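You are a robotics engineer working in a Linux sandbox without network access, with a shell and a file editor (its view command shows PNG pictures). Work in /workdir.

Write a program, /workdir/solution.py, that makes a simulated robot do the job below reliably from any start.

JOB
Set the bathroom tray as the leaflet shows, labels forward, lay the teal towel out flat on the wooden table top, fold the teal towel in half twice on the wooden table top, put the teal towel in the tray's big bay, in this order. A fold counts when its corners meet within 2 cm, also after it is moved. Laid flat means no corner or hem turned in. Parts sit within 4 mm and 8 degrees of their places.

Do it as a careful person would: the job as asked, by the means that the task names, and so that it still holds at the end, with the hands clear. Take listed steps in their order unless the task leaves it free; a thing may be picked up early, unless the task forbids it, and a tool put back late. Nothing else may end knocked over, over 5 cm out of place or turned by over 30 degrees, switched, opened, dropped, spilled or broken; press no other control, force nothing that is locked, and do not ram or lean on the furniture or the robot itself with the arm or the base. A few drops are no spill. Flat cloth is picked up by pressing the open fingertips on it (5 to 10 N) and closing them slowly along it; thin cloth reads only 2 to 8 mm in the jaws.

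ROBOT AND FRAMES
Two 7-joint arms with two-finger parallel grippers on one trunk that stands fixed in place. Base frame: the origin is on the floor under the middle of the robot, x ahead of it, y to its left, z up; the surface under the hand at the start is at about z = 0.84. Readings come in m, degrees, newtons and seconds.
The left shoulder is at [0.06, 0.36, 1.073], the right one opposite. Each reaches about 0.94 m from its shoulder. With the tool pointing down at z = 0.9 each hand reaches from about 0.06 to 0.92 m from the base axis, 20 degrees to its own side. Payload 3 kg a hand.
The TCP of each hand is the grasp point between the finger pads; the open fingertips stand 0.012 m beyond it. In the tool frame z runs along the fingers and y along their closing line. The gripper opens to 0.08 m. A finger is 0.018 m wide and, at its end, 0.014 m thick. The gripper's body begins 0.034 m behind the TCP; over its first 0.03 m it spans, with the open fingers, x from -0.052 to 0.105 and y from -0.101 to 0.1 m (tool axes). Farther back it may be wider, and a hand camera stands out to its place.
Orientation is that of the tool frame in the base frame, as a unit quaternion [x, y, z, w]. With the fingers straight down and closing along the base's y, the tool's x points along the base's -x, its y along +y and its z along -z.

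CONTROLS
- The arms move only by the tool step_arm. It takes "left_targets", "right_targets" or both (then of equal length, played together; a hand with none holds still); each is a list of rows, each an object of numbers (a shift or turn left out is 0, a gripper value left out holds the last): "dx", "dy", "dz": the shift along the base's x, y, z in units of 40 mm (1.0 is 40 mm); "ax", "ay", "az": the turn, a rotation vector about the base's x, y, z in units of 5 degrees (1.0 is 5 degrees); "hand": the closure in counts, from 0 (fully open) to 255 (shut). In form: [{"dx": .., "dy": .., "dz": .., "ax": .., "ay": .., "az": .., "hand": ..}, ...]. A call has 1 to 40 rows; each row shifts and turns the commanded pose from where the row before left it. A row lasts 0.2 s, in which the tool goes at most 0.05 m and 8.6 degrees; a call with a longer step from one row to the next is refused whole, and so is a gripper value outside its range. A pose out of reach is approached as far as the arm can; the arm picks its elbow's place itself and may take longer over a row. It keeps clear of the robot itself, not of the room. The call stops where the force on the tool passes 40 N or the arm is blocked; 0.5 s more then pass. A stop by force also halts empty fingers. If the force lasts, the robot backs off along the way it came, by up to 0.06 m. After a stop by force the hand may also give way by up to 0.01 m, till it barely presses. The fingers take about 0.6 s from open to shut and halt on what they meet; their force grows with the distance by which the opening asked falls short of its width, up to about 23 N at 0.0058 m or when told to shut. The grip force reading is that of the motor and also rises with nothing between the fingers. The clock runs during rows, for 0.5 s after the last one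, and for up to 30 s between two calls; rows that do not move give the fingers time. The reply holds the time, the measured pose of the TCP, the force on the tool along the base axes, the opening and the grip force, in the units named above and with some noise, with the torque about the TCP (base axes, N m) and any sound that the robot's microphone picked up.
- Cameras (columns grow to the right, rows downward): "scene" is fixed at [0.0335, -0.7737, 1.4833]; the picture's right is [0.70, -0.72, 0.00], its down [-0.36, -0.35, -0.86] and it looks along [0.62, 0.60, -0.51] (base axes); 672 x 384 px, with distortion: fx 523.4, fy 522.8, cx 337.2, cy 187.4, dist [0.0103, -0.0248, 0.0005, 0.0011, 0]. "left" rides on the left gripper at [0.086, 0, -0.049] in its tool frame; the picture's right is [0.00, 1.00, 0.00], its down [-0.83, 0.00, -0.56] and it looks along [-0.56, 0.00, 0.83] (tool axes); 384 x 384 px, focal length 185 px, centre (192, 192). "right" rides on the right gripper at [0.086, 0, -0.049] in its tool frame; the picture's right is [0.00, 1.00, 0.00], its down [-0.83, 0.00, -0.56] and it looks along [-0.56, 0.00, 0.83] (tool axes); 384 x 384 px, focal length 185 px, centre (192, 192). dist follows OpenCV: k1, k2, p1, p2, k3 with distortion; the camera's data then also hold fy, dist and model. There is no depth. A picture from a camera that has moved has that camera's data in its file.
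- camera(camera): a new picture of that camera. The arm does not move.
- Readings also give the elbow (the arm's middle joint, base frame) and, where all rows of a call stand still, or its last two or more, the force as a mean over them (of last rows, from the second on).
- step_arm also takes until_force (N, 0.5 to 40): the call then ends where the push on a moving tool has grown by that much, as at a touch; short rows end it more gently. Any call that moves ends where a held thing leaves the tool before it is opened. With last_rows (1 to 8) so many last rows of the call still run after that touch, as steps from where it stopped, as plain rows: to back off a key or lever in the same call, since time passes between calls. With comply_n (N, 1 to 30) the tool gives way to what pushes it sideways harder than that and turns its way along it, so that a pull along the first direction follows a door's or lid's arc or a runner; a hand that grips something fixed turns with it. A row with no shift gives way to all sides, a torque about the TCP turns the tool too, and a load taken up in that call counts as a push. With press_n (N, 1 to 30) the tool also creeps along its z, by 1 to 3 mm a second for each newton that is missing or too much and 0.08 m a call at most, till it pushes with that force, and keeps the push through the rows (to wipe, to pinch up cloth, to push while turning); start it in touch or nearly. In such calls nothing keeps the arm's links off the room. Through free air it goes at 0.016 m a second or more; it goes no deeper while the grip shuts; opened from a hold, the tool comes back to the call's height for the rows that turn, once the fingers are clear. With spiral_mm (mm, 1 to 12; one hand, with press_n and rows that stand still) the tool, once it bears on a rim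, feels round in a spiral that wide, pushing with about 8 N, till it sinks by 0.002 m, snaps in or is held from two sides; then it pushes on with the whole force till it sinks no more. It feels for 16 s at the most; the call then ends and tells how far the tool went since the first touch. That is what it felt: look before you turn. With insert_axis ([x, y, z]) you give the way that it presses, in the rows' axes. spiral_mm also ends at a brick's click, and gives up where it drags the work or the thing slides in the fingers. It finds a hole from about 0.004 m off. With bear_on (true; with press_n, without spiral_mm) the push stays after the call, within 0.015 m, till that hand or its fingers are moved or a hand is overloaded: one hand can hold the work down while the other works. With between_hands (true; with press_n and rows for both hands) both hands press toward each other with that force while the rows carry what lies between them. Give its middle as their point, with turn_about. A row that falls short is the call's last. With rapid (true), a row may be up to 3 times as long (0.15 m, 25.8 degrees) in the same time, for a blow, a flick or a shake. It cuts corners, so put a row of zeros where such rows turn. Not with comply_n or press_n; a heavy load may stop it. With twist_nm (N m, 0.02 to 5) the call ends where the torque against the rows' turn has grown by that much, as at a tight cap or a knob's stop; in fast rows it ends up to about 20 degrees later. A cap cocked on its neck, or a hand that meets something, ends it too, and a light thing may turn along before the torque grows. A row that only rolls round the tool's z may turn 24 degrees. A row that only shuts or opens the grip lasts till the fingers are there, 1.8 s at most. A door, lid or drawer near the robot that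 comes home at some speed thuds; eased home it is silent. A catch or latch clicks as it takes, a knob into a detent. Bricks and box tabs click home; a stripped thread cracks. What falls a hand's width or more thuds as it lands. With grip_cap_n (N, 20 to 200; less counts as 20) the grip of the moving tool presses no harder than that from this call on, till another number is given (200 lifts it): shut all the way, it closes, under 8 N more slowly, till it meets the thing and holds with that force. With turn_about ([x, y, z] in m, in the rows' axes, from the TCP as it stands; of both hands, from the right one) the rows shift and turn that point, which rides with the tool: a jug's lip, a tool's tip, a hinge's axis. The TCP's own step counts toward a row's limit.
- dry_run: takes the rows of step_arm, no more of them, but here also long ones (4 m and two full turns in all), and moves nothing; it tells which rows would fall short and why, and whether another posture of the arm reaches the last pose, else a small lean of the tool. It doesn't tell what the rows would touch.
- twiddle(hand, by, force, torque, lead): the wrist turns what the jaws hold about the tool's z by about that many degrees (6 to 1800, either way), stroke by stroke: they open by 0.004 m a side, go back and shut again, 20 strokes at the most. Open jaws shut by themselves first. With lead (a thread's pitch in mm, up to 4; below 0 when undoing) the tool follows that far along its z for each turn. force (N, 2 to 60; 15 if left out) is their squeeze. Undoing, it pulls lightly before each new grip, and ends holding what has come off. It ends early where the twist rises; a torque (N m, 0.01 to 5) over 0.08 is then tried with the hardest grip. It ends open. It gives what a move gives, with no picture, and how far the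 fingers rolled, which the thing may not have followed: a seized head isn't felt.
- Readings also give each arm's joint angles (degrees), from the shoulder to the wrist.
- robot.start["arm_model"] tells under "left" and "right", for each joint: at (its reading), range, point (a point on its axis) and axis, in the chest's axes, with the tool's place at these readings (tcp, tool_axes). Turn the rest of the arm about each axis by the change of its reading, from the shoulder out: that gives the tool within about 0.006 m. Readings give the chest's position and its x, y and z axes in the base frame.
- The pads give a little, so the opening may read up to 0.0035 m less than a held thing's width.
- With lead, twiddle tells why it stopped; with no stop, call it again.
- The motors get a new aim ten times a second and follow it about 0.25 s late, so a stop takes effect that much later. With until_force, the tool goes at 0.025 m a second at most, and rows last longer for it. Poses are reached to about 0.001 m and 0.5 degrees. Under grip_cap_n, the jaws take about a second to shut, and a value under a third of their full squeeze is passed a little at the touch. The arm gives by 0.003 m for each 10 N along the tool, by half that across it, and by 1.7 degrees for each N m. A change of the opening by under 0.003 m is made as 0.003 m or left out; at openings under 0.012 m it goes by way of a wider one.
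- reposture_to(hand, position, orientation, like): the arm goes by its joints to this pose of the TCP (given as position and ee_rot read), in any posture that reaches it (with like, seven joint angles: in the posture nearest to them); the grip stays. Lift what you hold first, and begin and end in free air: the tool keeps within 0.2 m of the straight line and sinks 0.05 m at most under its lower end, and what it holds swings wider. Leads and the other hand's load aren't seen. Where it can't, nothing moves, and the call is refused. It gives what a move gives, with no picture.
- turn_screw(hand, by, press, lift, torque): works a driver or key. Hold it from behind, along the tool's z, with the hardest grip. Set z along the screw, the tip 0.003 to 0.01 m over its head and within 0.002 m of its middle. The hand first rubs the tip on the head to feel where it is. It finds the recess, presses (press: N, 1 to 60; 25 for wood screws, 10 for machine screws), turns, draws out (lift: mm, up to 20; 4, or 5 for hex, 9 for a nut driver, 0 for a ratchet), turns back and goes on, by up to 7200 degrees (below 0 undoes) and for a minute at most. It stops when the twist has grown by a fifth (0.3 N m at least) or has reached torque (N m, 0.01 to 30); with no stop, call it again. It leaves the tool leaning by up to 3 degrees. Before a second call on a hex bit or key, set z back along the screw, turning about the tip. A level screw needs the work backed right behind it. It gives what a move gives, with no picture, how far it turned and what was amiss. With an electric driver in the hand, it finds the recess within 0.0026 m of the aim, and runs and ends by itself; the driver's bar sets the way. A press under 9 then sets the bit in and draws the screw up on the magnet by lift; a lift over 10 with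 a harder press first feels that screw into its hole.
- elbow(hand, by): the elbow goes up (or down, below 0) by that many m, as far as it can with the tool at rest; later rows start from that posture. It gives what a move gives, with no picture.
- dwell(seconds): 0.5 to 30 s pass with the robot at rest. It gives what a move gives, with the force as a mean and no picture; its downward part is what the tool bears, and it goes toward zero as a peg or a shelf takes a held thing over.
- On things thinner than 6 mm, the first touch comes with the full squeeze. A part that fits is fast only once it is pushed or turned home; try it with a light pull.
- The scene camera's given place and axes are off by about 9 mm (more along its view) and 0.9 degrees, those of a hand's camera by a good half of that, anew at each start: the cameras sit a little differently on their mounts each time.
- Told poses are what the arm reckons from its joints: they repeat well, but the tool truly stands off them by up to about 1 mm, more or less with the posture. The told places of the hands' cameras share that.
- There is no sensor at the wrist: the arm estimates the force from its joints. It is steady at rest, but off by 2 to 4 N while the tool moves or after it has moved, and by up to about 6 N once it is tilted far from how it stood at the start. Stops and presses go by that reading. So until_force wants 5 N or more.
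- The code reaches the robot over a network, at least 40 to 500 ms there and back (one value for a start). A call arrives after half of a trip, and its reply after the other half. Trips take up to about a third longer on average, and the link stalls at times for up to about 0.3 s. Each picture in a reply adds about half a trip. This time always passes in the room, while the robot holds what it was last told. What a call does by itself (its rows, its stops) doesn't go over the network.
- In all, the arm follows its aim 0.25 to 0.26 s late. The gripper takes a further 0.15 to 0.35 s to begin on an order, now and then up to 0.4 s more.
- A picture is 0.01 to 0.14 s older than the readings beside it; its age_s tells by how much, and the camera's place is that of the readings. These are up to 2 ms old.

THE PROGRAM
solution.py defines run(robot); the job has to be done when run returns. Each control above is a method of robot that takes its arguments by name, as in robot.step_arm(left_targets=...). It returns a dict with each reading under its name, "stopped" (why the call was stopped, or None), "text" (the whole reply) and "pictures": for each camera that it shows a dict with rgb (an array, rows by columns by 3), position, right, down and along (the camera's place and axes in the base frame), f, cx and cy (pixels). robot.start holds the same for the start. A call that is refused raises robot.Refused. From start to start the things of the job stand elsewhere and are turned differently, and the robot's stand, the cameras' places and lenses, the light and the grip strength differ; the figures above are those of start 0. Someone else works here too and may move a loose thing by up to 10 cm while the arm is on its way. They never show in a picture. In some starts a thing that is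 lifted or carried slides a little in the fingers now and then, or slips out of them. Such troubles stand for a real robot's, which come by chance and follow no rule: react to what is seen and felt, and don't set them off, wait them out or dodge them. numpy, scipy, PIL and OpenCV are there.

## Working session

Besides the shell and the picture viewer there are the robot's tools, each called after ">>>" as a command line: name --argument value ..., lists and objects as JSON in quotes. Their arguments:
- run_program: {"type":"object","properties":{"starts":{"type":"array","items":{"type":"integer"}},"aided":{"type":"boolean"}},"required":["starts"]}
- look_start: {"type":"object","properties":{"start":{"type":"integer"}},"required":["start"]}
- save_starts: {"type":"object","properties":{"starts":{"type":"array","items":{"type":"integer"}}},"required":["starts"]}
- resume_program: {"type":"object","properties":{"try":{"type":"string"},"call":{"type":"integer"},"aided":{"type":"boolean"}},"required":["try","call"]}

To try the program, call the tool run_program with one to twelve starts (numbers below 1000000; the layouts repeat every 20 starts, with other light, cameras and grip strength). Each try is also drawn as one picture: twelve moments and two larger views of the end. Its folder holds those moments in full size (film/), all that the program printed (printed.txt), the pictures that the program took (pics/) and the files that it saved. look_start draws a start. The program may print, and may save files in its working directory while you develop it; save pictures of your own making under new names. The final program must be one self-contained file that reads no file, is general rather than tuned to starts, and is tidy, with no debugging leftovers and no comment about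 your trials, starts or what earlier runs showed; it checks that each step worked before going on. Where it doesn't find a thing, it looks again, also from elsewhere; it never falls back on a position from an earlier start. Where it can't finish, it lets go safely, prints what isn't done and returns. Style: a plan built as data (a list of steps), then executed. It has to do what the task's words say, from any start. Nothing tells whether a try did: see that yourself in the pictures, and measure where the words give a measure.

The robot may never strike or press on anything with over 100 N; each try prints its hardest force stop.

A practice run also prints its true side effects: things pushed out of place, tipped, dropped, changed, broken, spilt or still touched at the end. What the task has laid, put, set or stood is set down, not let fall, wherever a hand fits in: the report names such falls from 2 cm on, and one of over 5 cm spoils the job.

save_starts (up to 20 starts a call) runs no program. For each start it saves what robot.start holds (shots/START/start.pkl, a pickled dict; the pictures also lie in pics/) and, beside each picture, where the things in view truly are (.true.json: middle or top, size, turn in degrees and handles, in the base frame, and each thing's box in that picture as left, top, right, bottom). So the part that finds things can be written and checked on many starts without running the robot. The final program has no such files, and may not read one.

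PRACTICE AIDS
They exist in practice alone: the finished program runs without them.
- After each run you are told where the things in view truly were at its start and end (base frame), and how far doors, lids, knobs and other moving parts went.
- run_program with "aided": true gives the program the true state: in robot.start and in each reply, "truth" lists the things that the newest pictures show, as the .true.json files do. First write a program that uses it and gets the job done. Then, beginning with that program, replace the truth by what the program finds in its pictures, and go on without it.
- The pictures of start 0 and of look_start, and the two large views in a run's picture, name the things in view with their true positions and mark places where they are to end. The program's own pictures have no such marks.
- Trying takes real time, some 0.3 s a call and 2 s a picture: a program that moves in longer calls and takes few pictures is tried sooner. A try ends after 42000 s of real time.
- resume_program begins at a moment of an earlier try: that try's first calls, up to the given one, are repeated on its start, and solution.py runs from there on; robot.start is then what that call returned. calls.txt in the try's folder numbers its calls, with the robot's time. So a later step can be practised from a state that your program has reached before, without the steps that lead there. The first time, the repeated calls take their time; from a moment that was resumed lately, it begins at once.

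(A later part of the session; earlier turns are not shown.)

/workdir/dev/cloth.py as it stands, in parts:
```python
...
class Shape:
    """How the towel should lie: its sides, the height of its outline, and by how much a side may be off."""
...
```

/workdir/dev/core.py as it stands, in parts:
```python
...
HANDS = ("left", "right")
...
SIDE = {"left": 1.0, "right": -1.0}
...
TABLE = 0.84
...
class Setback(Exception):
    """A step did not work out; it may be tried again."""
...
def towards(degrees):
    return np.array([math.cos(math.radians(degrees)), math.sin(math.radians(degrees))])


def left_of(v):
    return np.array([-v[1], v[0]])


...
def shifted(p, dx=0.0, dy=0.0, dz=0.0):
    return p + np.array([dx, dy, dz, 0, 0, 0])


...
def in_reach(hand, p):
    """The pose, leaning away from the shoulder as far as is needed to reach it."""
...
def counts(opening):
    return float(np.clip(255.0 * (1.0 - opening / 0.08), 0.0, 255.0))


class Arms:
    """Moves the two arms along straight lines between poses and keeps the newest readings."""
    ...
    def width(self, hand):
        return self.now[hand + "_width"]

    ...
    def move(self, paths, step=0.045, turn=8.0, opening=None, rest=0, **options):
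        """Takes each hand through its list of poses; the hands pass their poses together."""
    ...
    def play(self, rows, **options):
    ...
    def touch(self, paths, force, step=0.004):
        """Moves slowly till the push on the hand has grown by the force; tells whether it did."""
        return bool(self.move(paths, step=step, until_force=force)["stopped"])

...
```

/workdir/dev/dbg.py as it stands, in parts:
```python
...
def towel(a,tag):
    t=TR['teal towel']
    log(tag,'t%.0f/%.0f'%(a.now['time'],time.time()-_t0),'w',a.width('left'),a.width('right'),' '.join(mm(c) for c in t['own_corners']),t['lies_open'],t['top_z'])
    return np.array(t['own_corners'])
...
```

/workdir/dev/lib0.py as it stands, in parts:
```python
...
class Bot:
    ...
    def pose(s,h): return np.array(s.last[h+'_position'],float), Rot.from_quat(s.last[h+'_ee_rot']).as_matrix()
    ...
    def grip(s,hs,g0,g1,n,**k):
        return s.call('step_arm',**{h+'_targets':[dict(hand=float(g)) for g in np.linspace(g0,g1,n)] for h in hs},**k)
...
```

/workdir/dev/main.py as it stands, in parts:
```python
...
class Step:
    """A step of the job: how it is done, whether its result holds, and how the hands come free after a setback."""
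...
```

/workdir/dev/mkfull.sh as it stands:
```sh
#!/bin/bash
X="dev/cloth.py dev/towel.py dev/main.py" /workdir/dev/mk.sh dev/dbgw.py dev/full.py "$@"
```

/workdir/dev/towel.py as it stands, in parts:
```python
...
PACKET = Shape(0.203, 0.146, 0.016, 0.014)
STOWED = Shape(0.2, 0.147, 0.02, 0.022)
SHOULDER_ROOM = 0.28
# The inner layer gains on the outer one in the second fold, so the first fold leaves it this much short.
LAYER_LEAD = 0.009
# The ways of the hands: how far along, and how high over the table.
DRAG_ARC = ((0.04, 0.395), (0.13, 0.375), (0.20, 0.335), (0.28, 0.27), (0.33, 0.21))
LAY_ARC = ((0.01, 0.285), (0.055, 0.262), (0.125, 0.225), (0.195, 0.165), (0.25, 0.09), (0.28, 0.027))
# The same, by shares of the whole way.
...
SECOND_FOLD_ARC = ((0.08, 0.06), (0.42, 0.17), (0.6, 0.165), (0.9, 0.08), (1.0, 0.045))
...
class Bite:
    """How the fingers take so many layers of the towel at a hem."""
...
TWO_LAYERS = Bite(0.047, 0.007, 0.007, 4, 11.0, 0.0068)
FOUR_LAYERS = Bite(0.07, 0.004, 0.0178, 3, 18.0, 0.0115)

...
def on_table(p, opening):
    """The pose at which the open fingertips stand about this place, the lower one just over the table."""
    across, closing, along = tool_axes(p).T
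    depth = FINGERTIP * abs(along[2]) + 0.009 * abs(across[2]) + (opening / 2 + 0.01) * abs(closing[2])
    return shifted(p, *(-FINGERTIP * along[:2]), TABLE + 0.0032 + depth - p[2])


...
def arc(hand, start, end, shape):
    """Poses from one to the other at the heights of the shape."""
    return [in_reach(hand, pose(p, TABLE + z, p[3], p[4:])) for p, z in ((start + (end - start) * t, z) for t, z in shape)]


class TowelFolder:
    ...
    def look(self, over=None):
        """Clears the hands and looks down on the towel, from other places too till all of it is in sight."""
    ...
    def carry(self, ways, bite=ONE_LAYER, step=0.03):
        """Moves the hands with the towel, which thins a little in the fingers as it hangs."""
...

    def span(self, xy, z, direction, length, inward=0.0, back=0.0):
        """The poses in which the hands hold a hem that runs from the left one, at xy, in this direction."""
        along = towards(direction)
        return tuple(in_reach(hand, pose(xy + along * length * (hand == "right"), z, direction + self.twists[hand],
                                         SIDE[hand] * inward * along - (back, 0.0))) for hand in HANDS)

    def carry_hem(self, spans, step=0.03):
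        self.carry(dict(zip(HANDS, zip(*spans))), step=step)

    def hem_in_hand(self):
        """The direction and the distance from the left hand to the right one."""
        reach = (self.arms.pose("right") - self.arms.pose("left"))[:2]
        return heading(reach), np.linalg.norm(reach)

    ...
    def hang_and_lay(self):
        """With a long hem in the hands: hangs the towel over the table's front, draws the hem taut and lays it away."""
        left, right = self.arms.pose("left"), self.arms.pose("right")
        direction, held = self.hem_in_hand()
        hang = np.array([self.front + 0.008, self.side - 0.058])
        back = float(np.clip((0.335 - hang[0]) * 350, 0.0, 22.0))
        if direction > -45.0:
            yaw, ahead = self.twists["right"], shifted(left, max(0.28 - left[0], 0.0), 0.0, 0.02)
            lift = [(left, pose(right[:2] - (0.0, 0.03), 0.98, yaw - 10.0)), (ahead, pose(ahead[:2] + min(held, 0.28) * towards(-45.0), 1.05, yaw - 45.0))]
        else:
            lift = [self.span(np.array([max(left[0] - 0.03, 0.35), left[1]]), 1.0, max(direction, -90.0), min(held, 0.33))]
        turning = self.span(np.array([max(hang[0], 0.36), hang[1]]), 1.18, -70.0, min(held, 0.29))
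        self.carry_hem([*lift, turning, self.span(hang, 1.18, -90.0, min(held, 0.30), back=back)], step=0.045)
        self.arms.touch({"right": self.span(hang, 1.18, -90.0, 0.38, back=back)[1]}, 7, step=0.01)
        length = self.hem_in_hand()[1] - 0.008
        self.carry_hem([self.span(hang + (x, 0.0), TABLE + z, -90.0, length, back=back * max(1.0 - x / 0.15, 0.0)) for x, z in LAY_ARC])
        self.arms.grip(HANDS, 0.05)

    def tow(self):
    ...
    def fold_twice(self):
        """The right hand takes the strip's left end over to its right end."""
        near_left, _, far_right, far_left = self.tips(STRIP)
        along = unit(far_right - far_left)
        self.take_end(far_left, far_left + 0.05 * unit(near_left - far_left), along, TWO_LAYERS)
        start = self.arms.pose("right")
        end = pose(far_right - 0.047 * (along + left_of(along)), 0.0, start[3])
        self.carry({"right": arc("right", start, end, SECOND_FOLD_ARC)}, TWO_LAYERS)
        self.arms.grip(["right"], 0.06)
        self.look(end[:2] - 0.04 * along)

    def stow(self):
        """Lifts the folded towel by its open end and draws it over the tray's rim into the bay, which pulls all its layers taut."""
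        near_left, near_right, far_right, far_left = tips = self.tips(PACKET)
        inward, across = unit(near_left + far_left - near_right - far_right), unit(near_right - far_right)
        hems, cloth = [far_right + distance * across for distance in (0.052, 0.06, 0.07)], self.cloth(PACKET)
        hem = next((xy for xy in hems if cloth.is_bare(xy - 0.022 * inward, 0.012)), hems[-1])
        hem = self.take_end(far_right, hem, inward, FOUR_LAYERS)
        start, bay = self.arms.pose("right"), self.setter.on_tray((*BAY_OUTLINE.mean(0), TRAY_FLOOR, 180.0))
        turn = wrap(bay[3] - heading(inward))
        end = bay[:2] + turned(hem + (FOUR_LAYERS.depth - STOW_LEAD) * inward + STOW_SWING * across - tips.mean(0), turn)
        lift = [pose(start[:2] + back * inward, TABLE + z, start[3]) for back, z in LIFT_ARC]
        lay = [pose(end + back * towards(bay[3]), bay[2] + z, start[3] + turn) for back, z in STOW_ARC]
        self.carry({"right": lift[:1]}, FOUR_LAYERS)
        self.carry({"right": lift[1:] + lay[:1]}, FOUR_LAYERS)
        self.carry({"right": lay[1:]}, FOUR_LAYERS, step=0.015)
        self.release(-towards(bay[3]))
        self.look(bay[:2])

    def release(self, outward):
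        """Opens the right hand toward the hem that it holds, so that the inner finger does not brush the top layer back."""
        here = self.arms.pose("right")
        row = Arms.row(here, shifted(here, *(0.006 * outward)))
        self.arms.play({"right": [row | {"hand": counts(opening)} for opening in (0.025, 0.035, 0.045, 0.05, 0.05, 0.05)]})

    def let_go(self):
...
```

View /workdir/v/a.png

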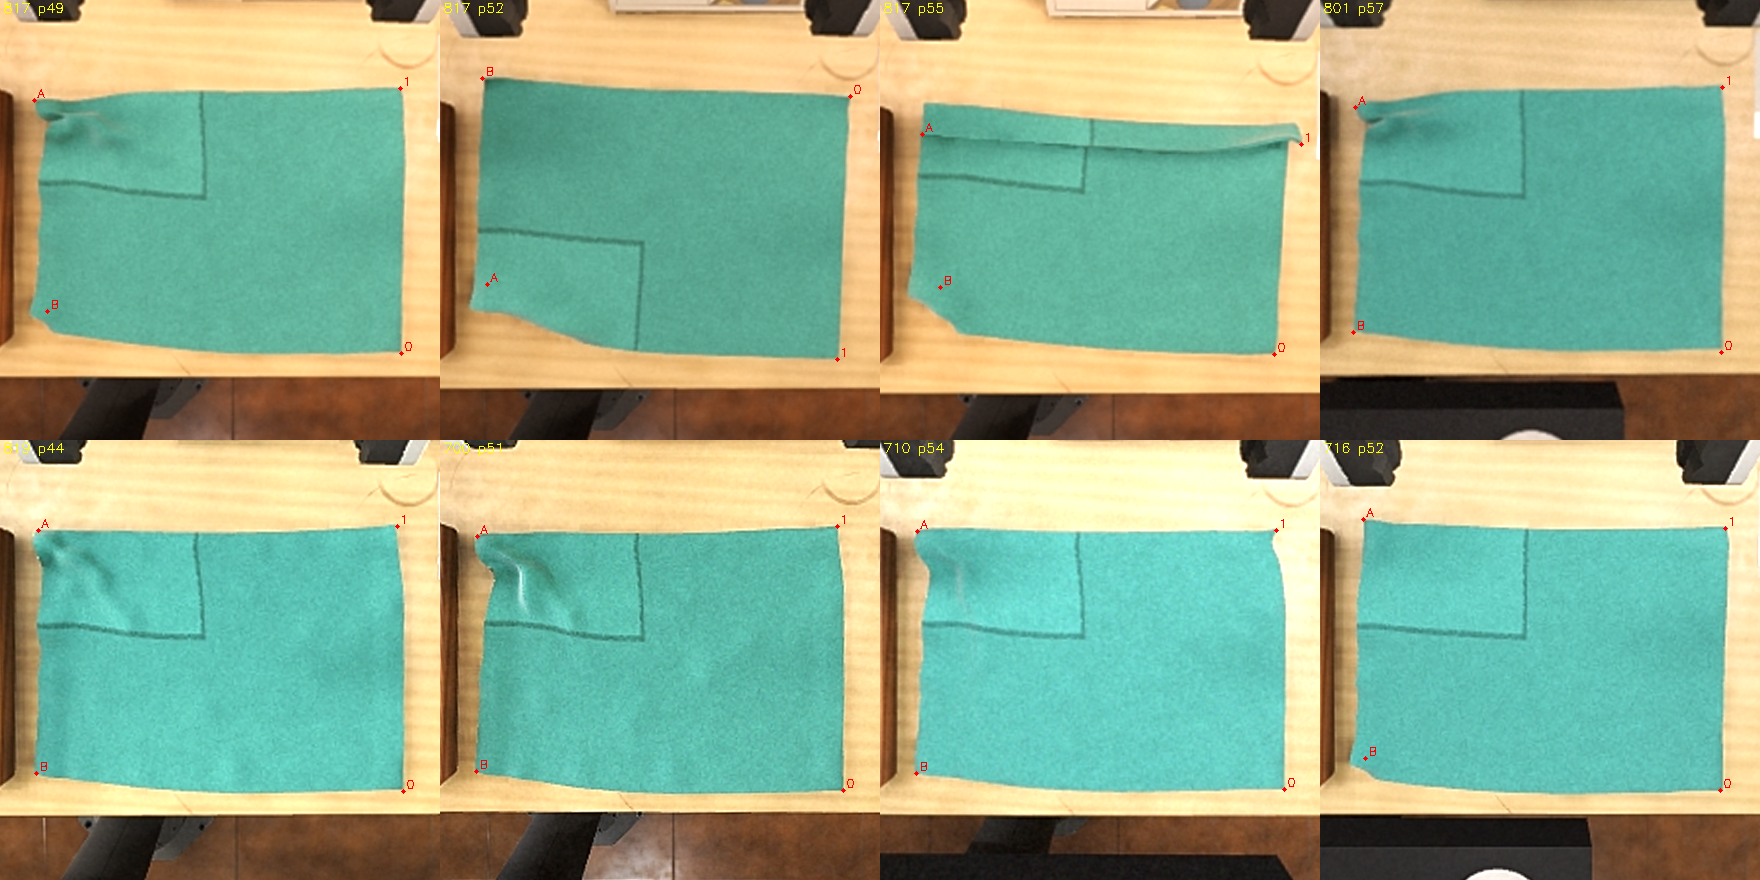

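```bash
cd /workdir; cat dev/e21.py; cat dev/mk.sh; cat dev/ts.sh; cat dev/mock.py | head -70
```

```text
import re,glob
def restore(a):
    E=Eyes(a); T=TraySetter(a,E); W=TowelFolder(a,E,T); T.busy='left'
    for f in sorted(glob.glob('/workdir/runs/0[2-9]*_start%d/log.txt'%START)):
        for l in open(f):
            if l.startswith('tray '):
                h=l.split()[1]; t,m=[np.array(eval(x)) for x in re.findall(r'\[[^\]]*\]',l)]
                if h not in E.mounts: E.mounts[h]=m; T.tray=T.first_tray=t
    T.places={p:tplace(p) for p in PARTS}
    return E,T,W
def make_plan(setter,folder):
    return [Step("lay the towel flat", folder.lay_flat, folder.lies_flat, folder.let_go, 2),
        Step("fold the towel once", folder.fold_once, partial(folder.lies, STRIP), folder.let_go, 1),
        Step("fold the towel again", folder.fold_twice, partial(folder.lies, PACKET), folder.let_go, 2),
        Step("put the towel in the bay", folder.stow, partial(folder.lies, PACKET), folder.let_go, 2)]
@guarded
def run(a):
    E,T,W=restore(a); log('CHECK')
    a.travel(REST)
    if not MOCK:
        t=T.next_transfer(ORANGE); T.use(t.hand); T.go(t.hand,backed(t.take.pose),t.part.opening); T.take(t); T.set_down(t,T.carry(t)); T.park()
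    else: E.mounts['right']=np.zeros(6)
    _on=T.on_tray; T.on_tray=lambda p: _on(p)-((0.0,0.31,0.006,0.0) if p[3]==180.0 else 0.0)
    execute(make_plan(T,W)); log('END')
#!/bin/bash
cd /workdir; cat dev/core.py dev/see.py dev/find.py dev/room.py dev/tray.py ${X:-} dev/dbg.py dev/dbgt.py "$@" > solution.py; python3 -m py_compile solution.py && wc -l solution.py
#!/bin/bash
# ts.sh run start: terse towel log
W=150 /workdir/dev/tl.sh $1 $2 1 300 | grep -vE "carry t|TRANSFER|took|inhand|landed|RAISE|  pinch \[|^CHECK$|>> done|^ +at " | sed -E 's/ +quad .* sides/ sides/; s/ True *$//; s/ pinch t[0-9]+//; s/p[0-9]+ corner (l|r)[a-z]+/\1/; s/flaw //; s/ +/ /g; s/>> setback: [^:]*:/!!/' | tr '\n' '|' | sed -E 's/\|([A-Z_]{3,})\|/\n\1/g'; echo
"""smoke test: python3 dev/mock.py START  (kinematics only, start pictures and truth)"""
import sys,os,pickle,json,runpy,numpy as np
from scipy.spatial.transform import Rotation as Rot
S=int(sys.argv[1]); L=S%20
class Mock:
    class Refused(Exception): pass
    def __init__(s):
        s.start=pickle.load(open(f'/workdir/shots/{L}/start.pkl','rb')); T={}
        for c in ['scene','right','left']:
            for t in json.load(open(f'/workdir/shots/{L}/pics/000_{c}.true.json'))['things']: T[t['name']]=t
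        s.start['truth']=list(T.values()); s.d={k:v for k,v in s.start.items() if k!='pictures'}; s.d['text']=''
    def step_arm(s,**k):
        n=[len(k[h+'_targets']) for h in ('left','right') if h+'_targets' in k]; assert len(set(n))==1 and 1<=n[0]<=40
        for h in ('left','right'):
            for r in k.get(h+'_targets',[]):
                d=np.array([r.get(a,0) for a in ('dx','dy','dz')])*0.04; a=np.array([r.get(a,0) for a in ('ax','ay','az')])*5; m=3 if k.get('rapid') else 1
                assert np.linalg.norm(d)<=0.05*m+1e-9 and np.linalg.norm(a)<=8.6*m,(d,a); assert 0<=r.get('hand',0)<=255
                s.d[h+'_position']=list(np.array(s.d[h+'_position'])+d); s.d[h+'_ee_rot']=list((Rot.from_rotvec(np.radians(a))*Rot.from_quat(s.d[h+'_ee_rot'])).as_quat())
                p=s.d[h+'_position']; sg=1 if h=='left' else -1; q=list(s.d[h+'_joint angles']); q[6]+=sg*a[2]-sg*np.degrees(np.arctan2(p[1]-sg*.36,p[0]-.06)-np.arctan2(p[1]-d[1]-sg*.36,p[0]-d[0]-.06)); s.d[h+'_joint angles']=q
                if not -209<q[6]<119: print('JOINT7',h,round(q[6]),np.round(p,2))
                if 'hand' in r: s.d[h+'_width']=max(s.least,0.08*(1-r['hand']/255))
        s.d['time']+=0.2*n[0]+0.5; return dict(s.d,pictures={})
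    poly=None; least=0.0045
    def synth(s,h):
        import cv2
        R=Rot.from_quat(s.d[h+'_ee_rot']).as_matrix(); o=np.array(s.d[h+'_position'])+R@[.086,0,-.049]; A=[R@v for v in ([0,1,0],[-.829,0,-.559],[-.559,0,.829])]
        u,v=np.meshgrid((np.arange(384)-191.5)/185,(np.arange(384)-191.5)/185); r=u[...,None]*A[0]+v[...,None]*A[1]+A[2]; P=o+r*((0.844-o[2])/np.minimum(r[...,2:],-1e-3))
        im=np.zeros((384,384,3),np.uint8)+np.uint8([190,168,128]); im[P[...,0]<s.front]=(60,30,20); q=np.array(s.poly); ins=np.ones((384,384),bool)
        for a,b in zip(q,np.roll(q,-1,0)): ins&=(b[0]-a[0])*(P[...,1]-a[1])-(b[1]-a[1])*(P[...,0]-a[0])>0
        im[ins]=(40,130,115); return dict(pictures={h:dict(rgb=im,position=o,right=A[0],down=A[1],along=A[2],f=185,cx=192,cy=192)},truth=s.d['truth'],stopped=None,text='')
    def camera(s,camera): return s.synth(camera) if s.poly is not None and camera!='scene' else dict(pictures={camera:s.start['pictures'][camera]},truth=s.d['truth'],stopped=None,text='')
    def __getattr__(s,n): return lambda **k: dict(s.d,pictures={})
os.makedirs(f'/tmp/m_start{S}',exist_ok=True); os.chdir(f'/tmp/m_start{S}'); open('log.txt','w')
m=Mock(); runpy.run_path('/workdir/solution.py')['run'](m); print('mock ok, sim time %.0f'%m.d['time'])
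```

```bash
cd /workdir; cp -r dev dev_bak_1200; python3 - <<'E'
p='dev/towel.py'; s=open(p).read()
def rep(a,b):
    global s
    assert s.count(a)==1,(a,s.count(a)); s=s.replace(a,b)
rep("STOWED = Shape(0.2, 0.147, 0.02, 0.022)","STOWED = Shape(0.207, 0.147, 0.02, 0.025)")
rep("LAYER_LEAD = 0.009","LAYER_LEAD = 0.010")
rep("LAY_ARC = ((0.01, 0.285), (0.055, 0.262), (0.125, 0.225), (0.195, 0.165), (0.25, 0.09), (0.28, 0.027))",
    "LAY_ARC = ((-0.036, 0.3), (-0.036, 0.225), (0.055, 0.222), (0.125, 0.2), (0.195, 0.155), (0.25, 0.09), (0.28, 0.027))")
rep("FOUR_LAYERS = Bite(0.07, 0.004, 0.0178, 3, 18.0, 0.0115)","FOUR_LAYERS = Bite(0.07, 0.004, 0.0178, 3, 18.0, 0.0118)")
rep('''    def span(self, xy, z, direction, length, inward=0.0, back=0.0):
        """The poses in which the hands hold a hem that runs from the left one, at xy, in this direction."""
        along = towards(direction)
''','''    def release(self, goals, opening):
        """Opens the hands on their way to these poses, so that they stroke the cloth toward its hem and not back from it."""
        ways = {hand: np.linspace(self.arms.pose(hand), goal, 7) for hand, goal in goals.items()}
        self.arms.play({hand: [Arms.row(a, b) | {"hand": counts(opening * share)} for a, b, share in zip(way, way[1:], (0.5, 0.7, 0.9, 1, 1, 1))]
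                        for hand, way in ways.items()})

    def span(self, xy, z, direction, length, inward=0.0, back=0.0):
        """The poses in which the hands hold a hem that runs from the left one, at xy, in this direction."""
        along = towards(direction)
''')
rep('''        hang = np.array([self.front + 0.008, self.side - 0.058])
        back = float(np.clip((0.335 - hang[0]) * 350, 0.0, 22.0))
''','''        hang = np.array([self.front + 0.008, self.side - 0.058])

        def at(x, z, length):
            return self.span(hang + (x, 0.0), TABLE + z, -90.0, length, back=max(0.343 - hang[0] - x, 0.0) * 320)

''')
rep('''        self.carry_hem([*lift, turning, self.span(hang, 1.18, -90.0, min(held, 0.30), back=back)], step=0.045)
        self.arms.touch({"right": self.span(hang, 1.18, -90.0, 0.38, back=back)[1]}, 7, step=0.01)
        length = self.hem_in_hand()[1] - 0.008
        self.carry_hem([self.span(hang + (x, 0.0), TABLE + z, -90.0, length, back=back * max(1.0 - x / 0.15, 0.0)) for x, z in LAY_ARC])
        self.arms.grip(HANDS, 0.05)
''','''        self.carry_hem([*lift, turning, at(0.0, 0.34, min(held, 0.30))], step=0.045)
        self.arms.touch({"right": at(0.0, 0.34, 0.38)[1]}, 7, step=0.01)
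        length = self.hem_in_hand()[1] - 0.008
        self.carry_hem([at(x, z, length) for x, z in LAY_ARC])
        beyond = {hand: in_reach(hand, shifted(self.arms.pose(hand), 0.04, SIDE[hand] * 0.01)) for hand in HANDS}
        self.release({hand: shifted(on_table(p, 0.04), dz=0.004) for hand, p in beyond.items()}, 0.04)
''')
rep('''        end = pose(far_right - 0.047 * (along + left_of(along)), 0.0, start[3])
        self.carry({"right": arc("right", start, end, SECOND_FOLD_ARC)}, TWO_LAYERS)
        self.arms.grip(["right"], 0.06)
''','''        end = pose(far_right - 0.049 * along - 0.047 * left_of(along), 0.0, start[3])
        self.carry({"right": arc("right", start, end, SECOND_FOLD_ARC)}, TWO_LAYERS)
        self.arms.grip(["right"], 0.06)
        # The open fingers pass on over the end, so that it cannot stay rolled back.
        self.arms.move({"right": shifted(self.arms.pose("right"), *(0.07 * along))}, step=0.014)
''')
rep('''        self.carry({"right": lift[:1]}, FOUR_LAYERS)
        self.carry({"right": lift[1:] + lay[:1]}, FOUR_LAYERS)
        self.carry({"right": lay[1:]}, FOUR_LAYERS, step=0.015)
        self.release(-towards(bay[3]))
        self.look(bay[:2])

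    def release(self, outward):
        """Opens the right hand toward the hem that it holds, so that the inner finger does not brush the top layer back."""
        here = self.arms.pose("right")
        row = Arms.row(here, shifted(here, *(0.006 * outward)))
        self.arms.play({"right": [row | {"hand": counts(opening)} for opening in (0.025, 0.035, 0.045, 0.05, 0.05, 0.05)]})
''','''        self.arms.move({"right": lift[0]}, step=0.03)
        if self.arms.width("right") < FOUR_LAYERS.thinnest:
            self.release({"right": pose(start[:2] - 0.036 * inward, TABLE + 0.038, start[3])}, 0.05)
            raise Setback("a layer slipped from the fingers")
        self.carry({"right": lift[1:] + lay[:1]}, FOUR_LAYERS)
        self.carry({"right": lay[1:]}, FOUR_LAYERS, step=0.015)
        self.release({"right": shifted(lay[-1], *(-0.036 * towards(bay[3])))}, 0.05)
        self.look(bay[:2])
''')
open(p,'w').write(s)
p='dev/e21.py'; s=open(p).read()
s=s.replace(''',
        Step("put the towel in the bay", folder.stow, partial(folder.lies, PACKET), folder.let_go, 2)]''',']').replace("folder.let_go, 2),\n        Step(\"fold the towel once","folder.let_go, 1),\n        Step(\"fold the towel once")
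open('dev/e31.py','w').write(s)
E
X="dev/cloth.py dev/towel.py dev/main.py" dev/mk.sh dev/dbgw.py dev/e31.py; python3 dev/mock.py 716; python3 dev/mock.py 700; tail -5 /tmp/m_start700/log.txt | cut -c1-200; for n in 700 300 802 708 815 716 636 35 628; do grep -h '^tray ' runs/0[2-9]*_start$n/log.txt | awk '{print $2}' | sort -u | tr '\n' ' '; echo $n; done
```

```text
2194 solution.py
done: lay the towel flat
setback: fold the towel once: it did not come out right
mock ok, sim time 59
setback: lay the towel flat: the towel's far corner could not be taken
mock ok, sim time 24
  held 0.0045 0.0045 carry t13
  held 0.0045 0.0045 carry t14
  held 0.0045 0.0045 carry t19
TAKE_CORNER
END
left right 700
left right 300
left right 802
left right 708
left right 815
left right 716
left right 636
left right 35
left right 628
```

```bash
cd /workdir; dev/mkfull.sh dev/mocktray.py; for n in 716 700 802 707; do python3 dev/mock.py $n; grep '>>' /tmp/m_start$n/log.txt | tail -3 | cut -c1-150; done; X="dev/cloth.py dev/towel.py dev/main.py" dev/mk.sh dev/dbgw.py dev/e31.py
```

```text
2200 solution.py
mock ok, sim time 98
>> done: fold the towel again
>> done: put the towel in the bay
>> the job is done
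JOINT7 right 121 [ 0.44 -0.38  1.18]
JOINT7 right 126 [ 0.41 -0.39  1.18]
JOINT7 right 130 [ 0.38 -0.4   1.18]
JOINT7 right 129 [ 0.38 -0.41  1.18]
JOINT7 right 127 [ 0.38 -0.42  1.18]
JOINT7 right 125 [ 0.38 -0.43  1.18]
JOINT7 right 123 [ 0.38 -0.44  1.18]
JOINT7 right 122 [ 0.38 -0.45  1.18]
JOINT7 right 120 [ 0.38 -0.46  1.18]
JOINT7 right 120 [ 0.41 -0.47  1.06]
JOINT7 right 121 [ 0.43 -0.47  1.06]
JOINT7 right 122 [ 0.45 -0.47  1.05]
JOINT7 right 122 [ 0.48 -0.47  1.05]
JOINT7 right 123 [ 0.5  -0.47  1.04]
JOINT7 right 124 [ 0.52 -0.47  1.02]
JOINT7 right 125 [ 0.55 -0.47  1.01]
JOINT7 right 125 [ 0.57 -0.47  1.  ]
JOINT7 right 125 [ 0.59 -0.47  0.97]
JOINT7 right 126 [ 0.61 -0.47  0.95]
JOINT7 right 126 [ 0.63 -0.47  0.93]
JOINT7 right 126 [ 0.64 -0.47  0.91]
JOINT7 right 127 [ 0.65 -0.47  0.89]
JOINT7 right 127 [ 0.66 -0.47  0.87]
JOINT7 right 127 [ 0.66 -0.47  0.87]
JOINT7 right 127 [ 0.67 -0.47  0.86]
JOINT7 right 127 [ 0.68 -0.47  0.86]
JOINT7 right 127 [ 0.68 -0.48  0.86]
JOINT7 right 127 [ 0.69 -0.48  0.86]
JOINT7 right 127 [ 0.7  -0.48  0.86]
JOINT7 right 127 [ 0.7  -0.48  0.9 ]
JOINT7 right 127 [ 0.7  -0.48  0.94]
JOINT7 right 127 [ 0.7  -0.48  0.98]
JOINT7 right 127 [ 0.7  -0.48  1.02]
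JOINT7 right 120 [ 0.51 -0.32  1.08]
JOINT7 right 122 [ 0.5  -0.33  1.09]
JOINT7 right 123 [ 0.5  -0.33  1.1 ]
JOINT7 right 125 [ 0.5  -0.34  1.12]
JOINT7 right 127 [ 0.49 -0.35  1.13]
JOINT7 right 128 [ 0.49 -0.35  1.14]
JOINT7 right 130 [ 0.48 -0.36  1.15]
JOINT7 right 132 [ 0.48 -0.36  1.17]
JOINT7 right 134 [ 0.47 -0.37  1.18]
JOINT7 right 139 [ 0.44 -0.38  1.18]
JOINT7 right 144 [ 0.41 -0.39  1.18]
JOINT7 right 148 [ 0.38 -0.4   1.18]
JOINT7 right 146 [ 0.38 -0.41  1.18]
JOINT7 right 145 [ 0.38 -0.42  1.18]
JOINT7 right 143 [ 0.38 -0.43  1.18]
JOINT7 right 141 [ 0.38 -0.44  1.18]
JOINT7 right 139 [ 0.38 -0.45  1.18]
JOINT7 right 138 [ 0.38 -0.46  1.18]
JOINT7 right 136 [ 0.38 -0.47  1.18]
JOINT7 right 134 [ 0.38 -0.48  1.18]
JOINT7 right 134 [ 0.36 -0.47  1.16]
JOINT7 right 133 [ 0.34 -0.47  1.14]
JOINT7 right 133 [ 0.34 -0.47  1.12]
JOINT7 right 133 [ 0.34 -0.47  1.09]
JOINT7 right 133 [ 0.34 -0.47  1.06]
JOINT7 right 135 [ 0.36 -0.47  1.06]
JOINT7 right 136 [ 0.39 -0.47  1.06]
JOINT7 right 137 [ 0.41 -0.47  1.06]
JOINT7 right 138 [ 0.43 -0.47  1.06]
JOINT7 right 139 [ 0.45 -0.47  1.05]
JOINT7 right 140 [ 0.48 -0.47  1.05]
JOINT7 right 141 [ 0.5  -0.47  1.04]
JOINT7 right 142 [ 0.52 -0.47  1.02]
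JOINT7 right 142 [ 0.55 -0.47  1.01]
JOINT7 right 143 [ 0.57 -0.47  1.  ]
JOINT7 right 143 [ 0.59 -0.47  0.97]
JOINT7 right 144 [ 0.61 -0.47  0.95]
JOINT7 right 144 [ 0.63 -0.47  0.93]
JOINT7 right 144 [ 0.64 -0.47  0.91]
JOINT7 right 144 [ 0.65 -0.47  0.89]
JOINT7 right 144 [ 0.66 -0.47  0.87]
JOINT7 right 144 [ 0.66 -0.47  0.87]
JOINT7 right 144 [ 0.67 -0.47  0.86]
JOINT7 right 144 [ 0.68 -0.47  0.86]
JOINT7 right 144 [ 0.68 -0.48  0.86]
JOINT7 right 144 [ 0.69 -0.48  0.86]
JOINT7 right 144 [ 0.7  -0.48  0.86]
JOINT7 right 144 [ 0.7  -0.48  0.9 ]
JOINT7 right 144 [ 0.7  -0.48  0.94]
JOINT7 right 144 [ 0.7  -0.48  0.98]
JOINT7 right 144 [ 0.7  -0.48  1.02]
JOINT7 right 136 [ 0.69 -0.46  1.04]
JOINT7 right 128 [ 0.69 -0.44  1.05]
JOINT7 right 120 [ 0.68 -0.41  1.07]
mock ok, sim time 445
>> done: fold the towel again
>> setback: put the towel in the bay: it did not come out right
>> not done: put the towel in the bay
mock ok, sim time 101
>> done: fold the towel again
>> done: put the towel in the bay
>> the job is done
mock ok, sim time 101
>> done: fold the towel again
>> done: put the towel in the bay
>> the job is done
2194 solution.py
```

```bash
cd /workdir; grep -A9 -m1 '^STOW' /tmp/m_start700/log.txt | cut -c1-200; cat dev/mocktray.py
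```

```text
STOW
  p12 tip (3 -2) true(121 -39)
  p12 hem (635 -486) shift -1
  pinch [635, -457, 864, 0, 0, 12]
  held 0.014 pinch t80
  held 0.014 carry t86
  held 0.014 carry t92
 p13 look t97 (641 -198 843) (567 -272 843) (389 -252 843) (569 -449 843) 0.35
    quad (453 133) (455 -5) (656 -6) (656 135) sides (138 201 141 203) bow 4 area 278 True front 0.368 side -0.040
   RAISE ['<module>:34', 'run:2192', 'run:2070', 'execute:2054']
if MOCK:
    def _sv(s):
        s.tray=s.first_tray=np.r_[TR['teal towel']['centre'][0]-.006,TR['teal towel']['centre'][1]+.397,TABLE,0]; s.places={p:s.seat(p) for p in PARTS}; s.eyes.mounts['right']=np.zeros(6); s.use('left')
    TraySetter.survey=_sv
```

```bash
cd /workdir; sed -i 's/STOWED = Shape(0.207, 0.147, 0.02, 0.025)/STOWED = Shape(0.204, 0.145, 0.02, 0.026)/' dev/towel.py; X="dev/cloth.py dev/towel.py dev/main.py" dev/mk.sh dev/dbgw.py dev/e31.py
```

```text
2194 solution.py
```

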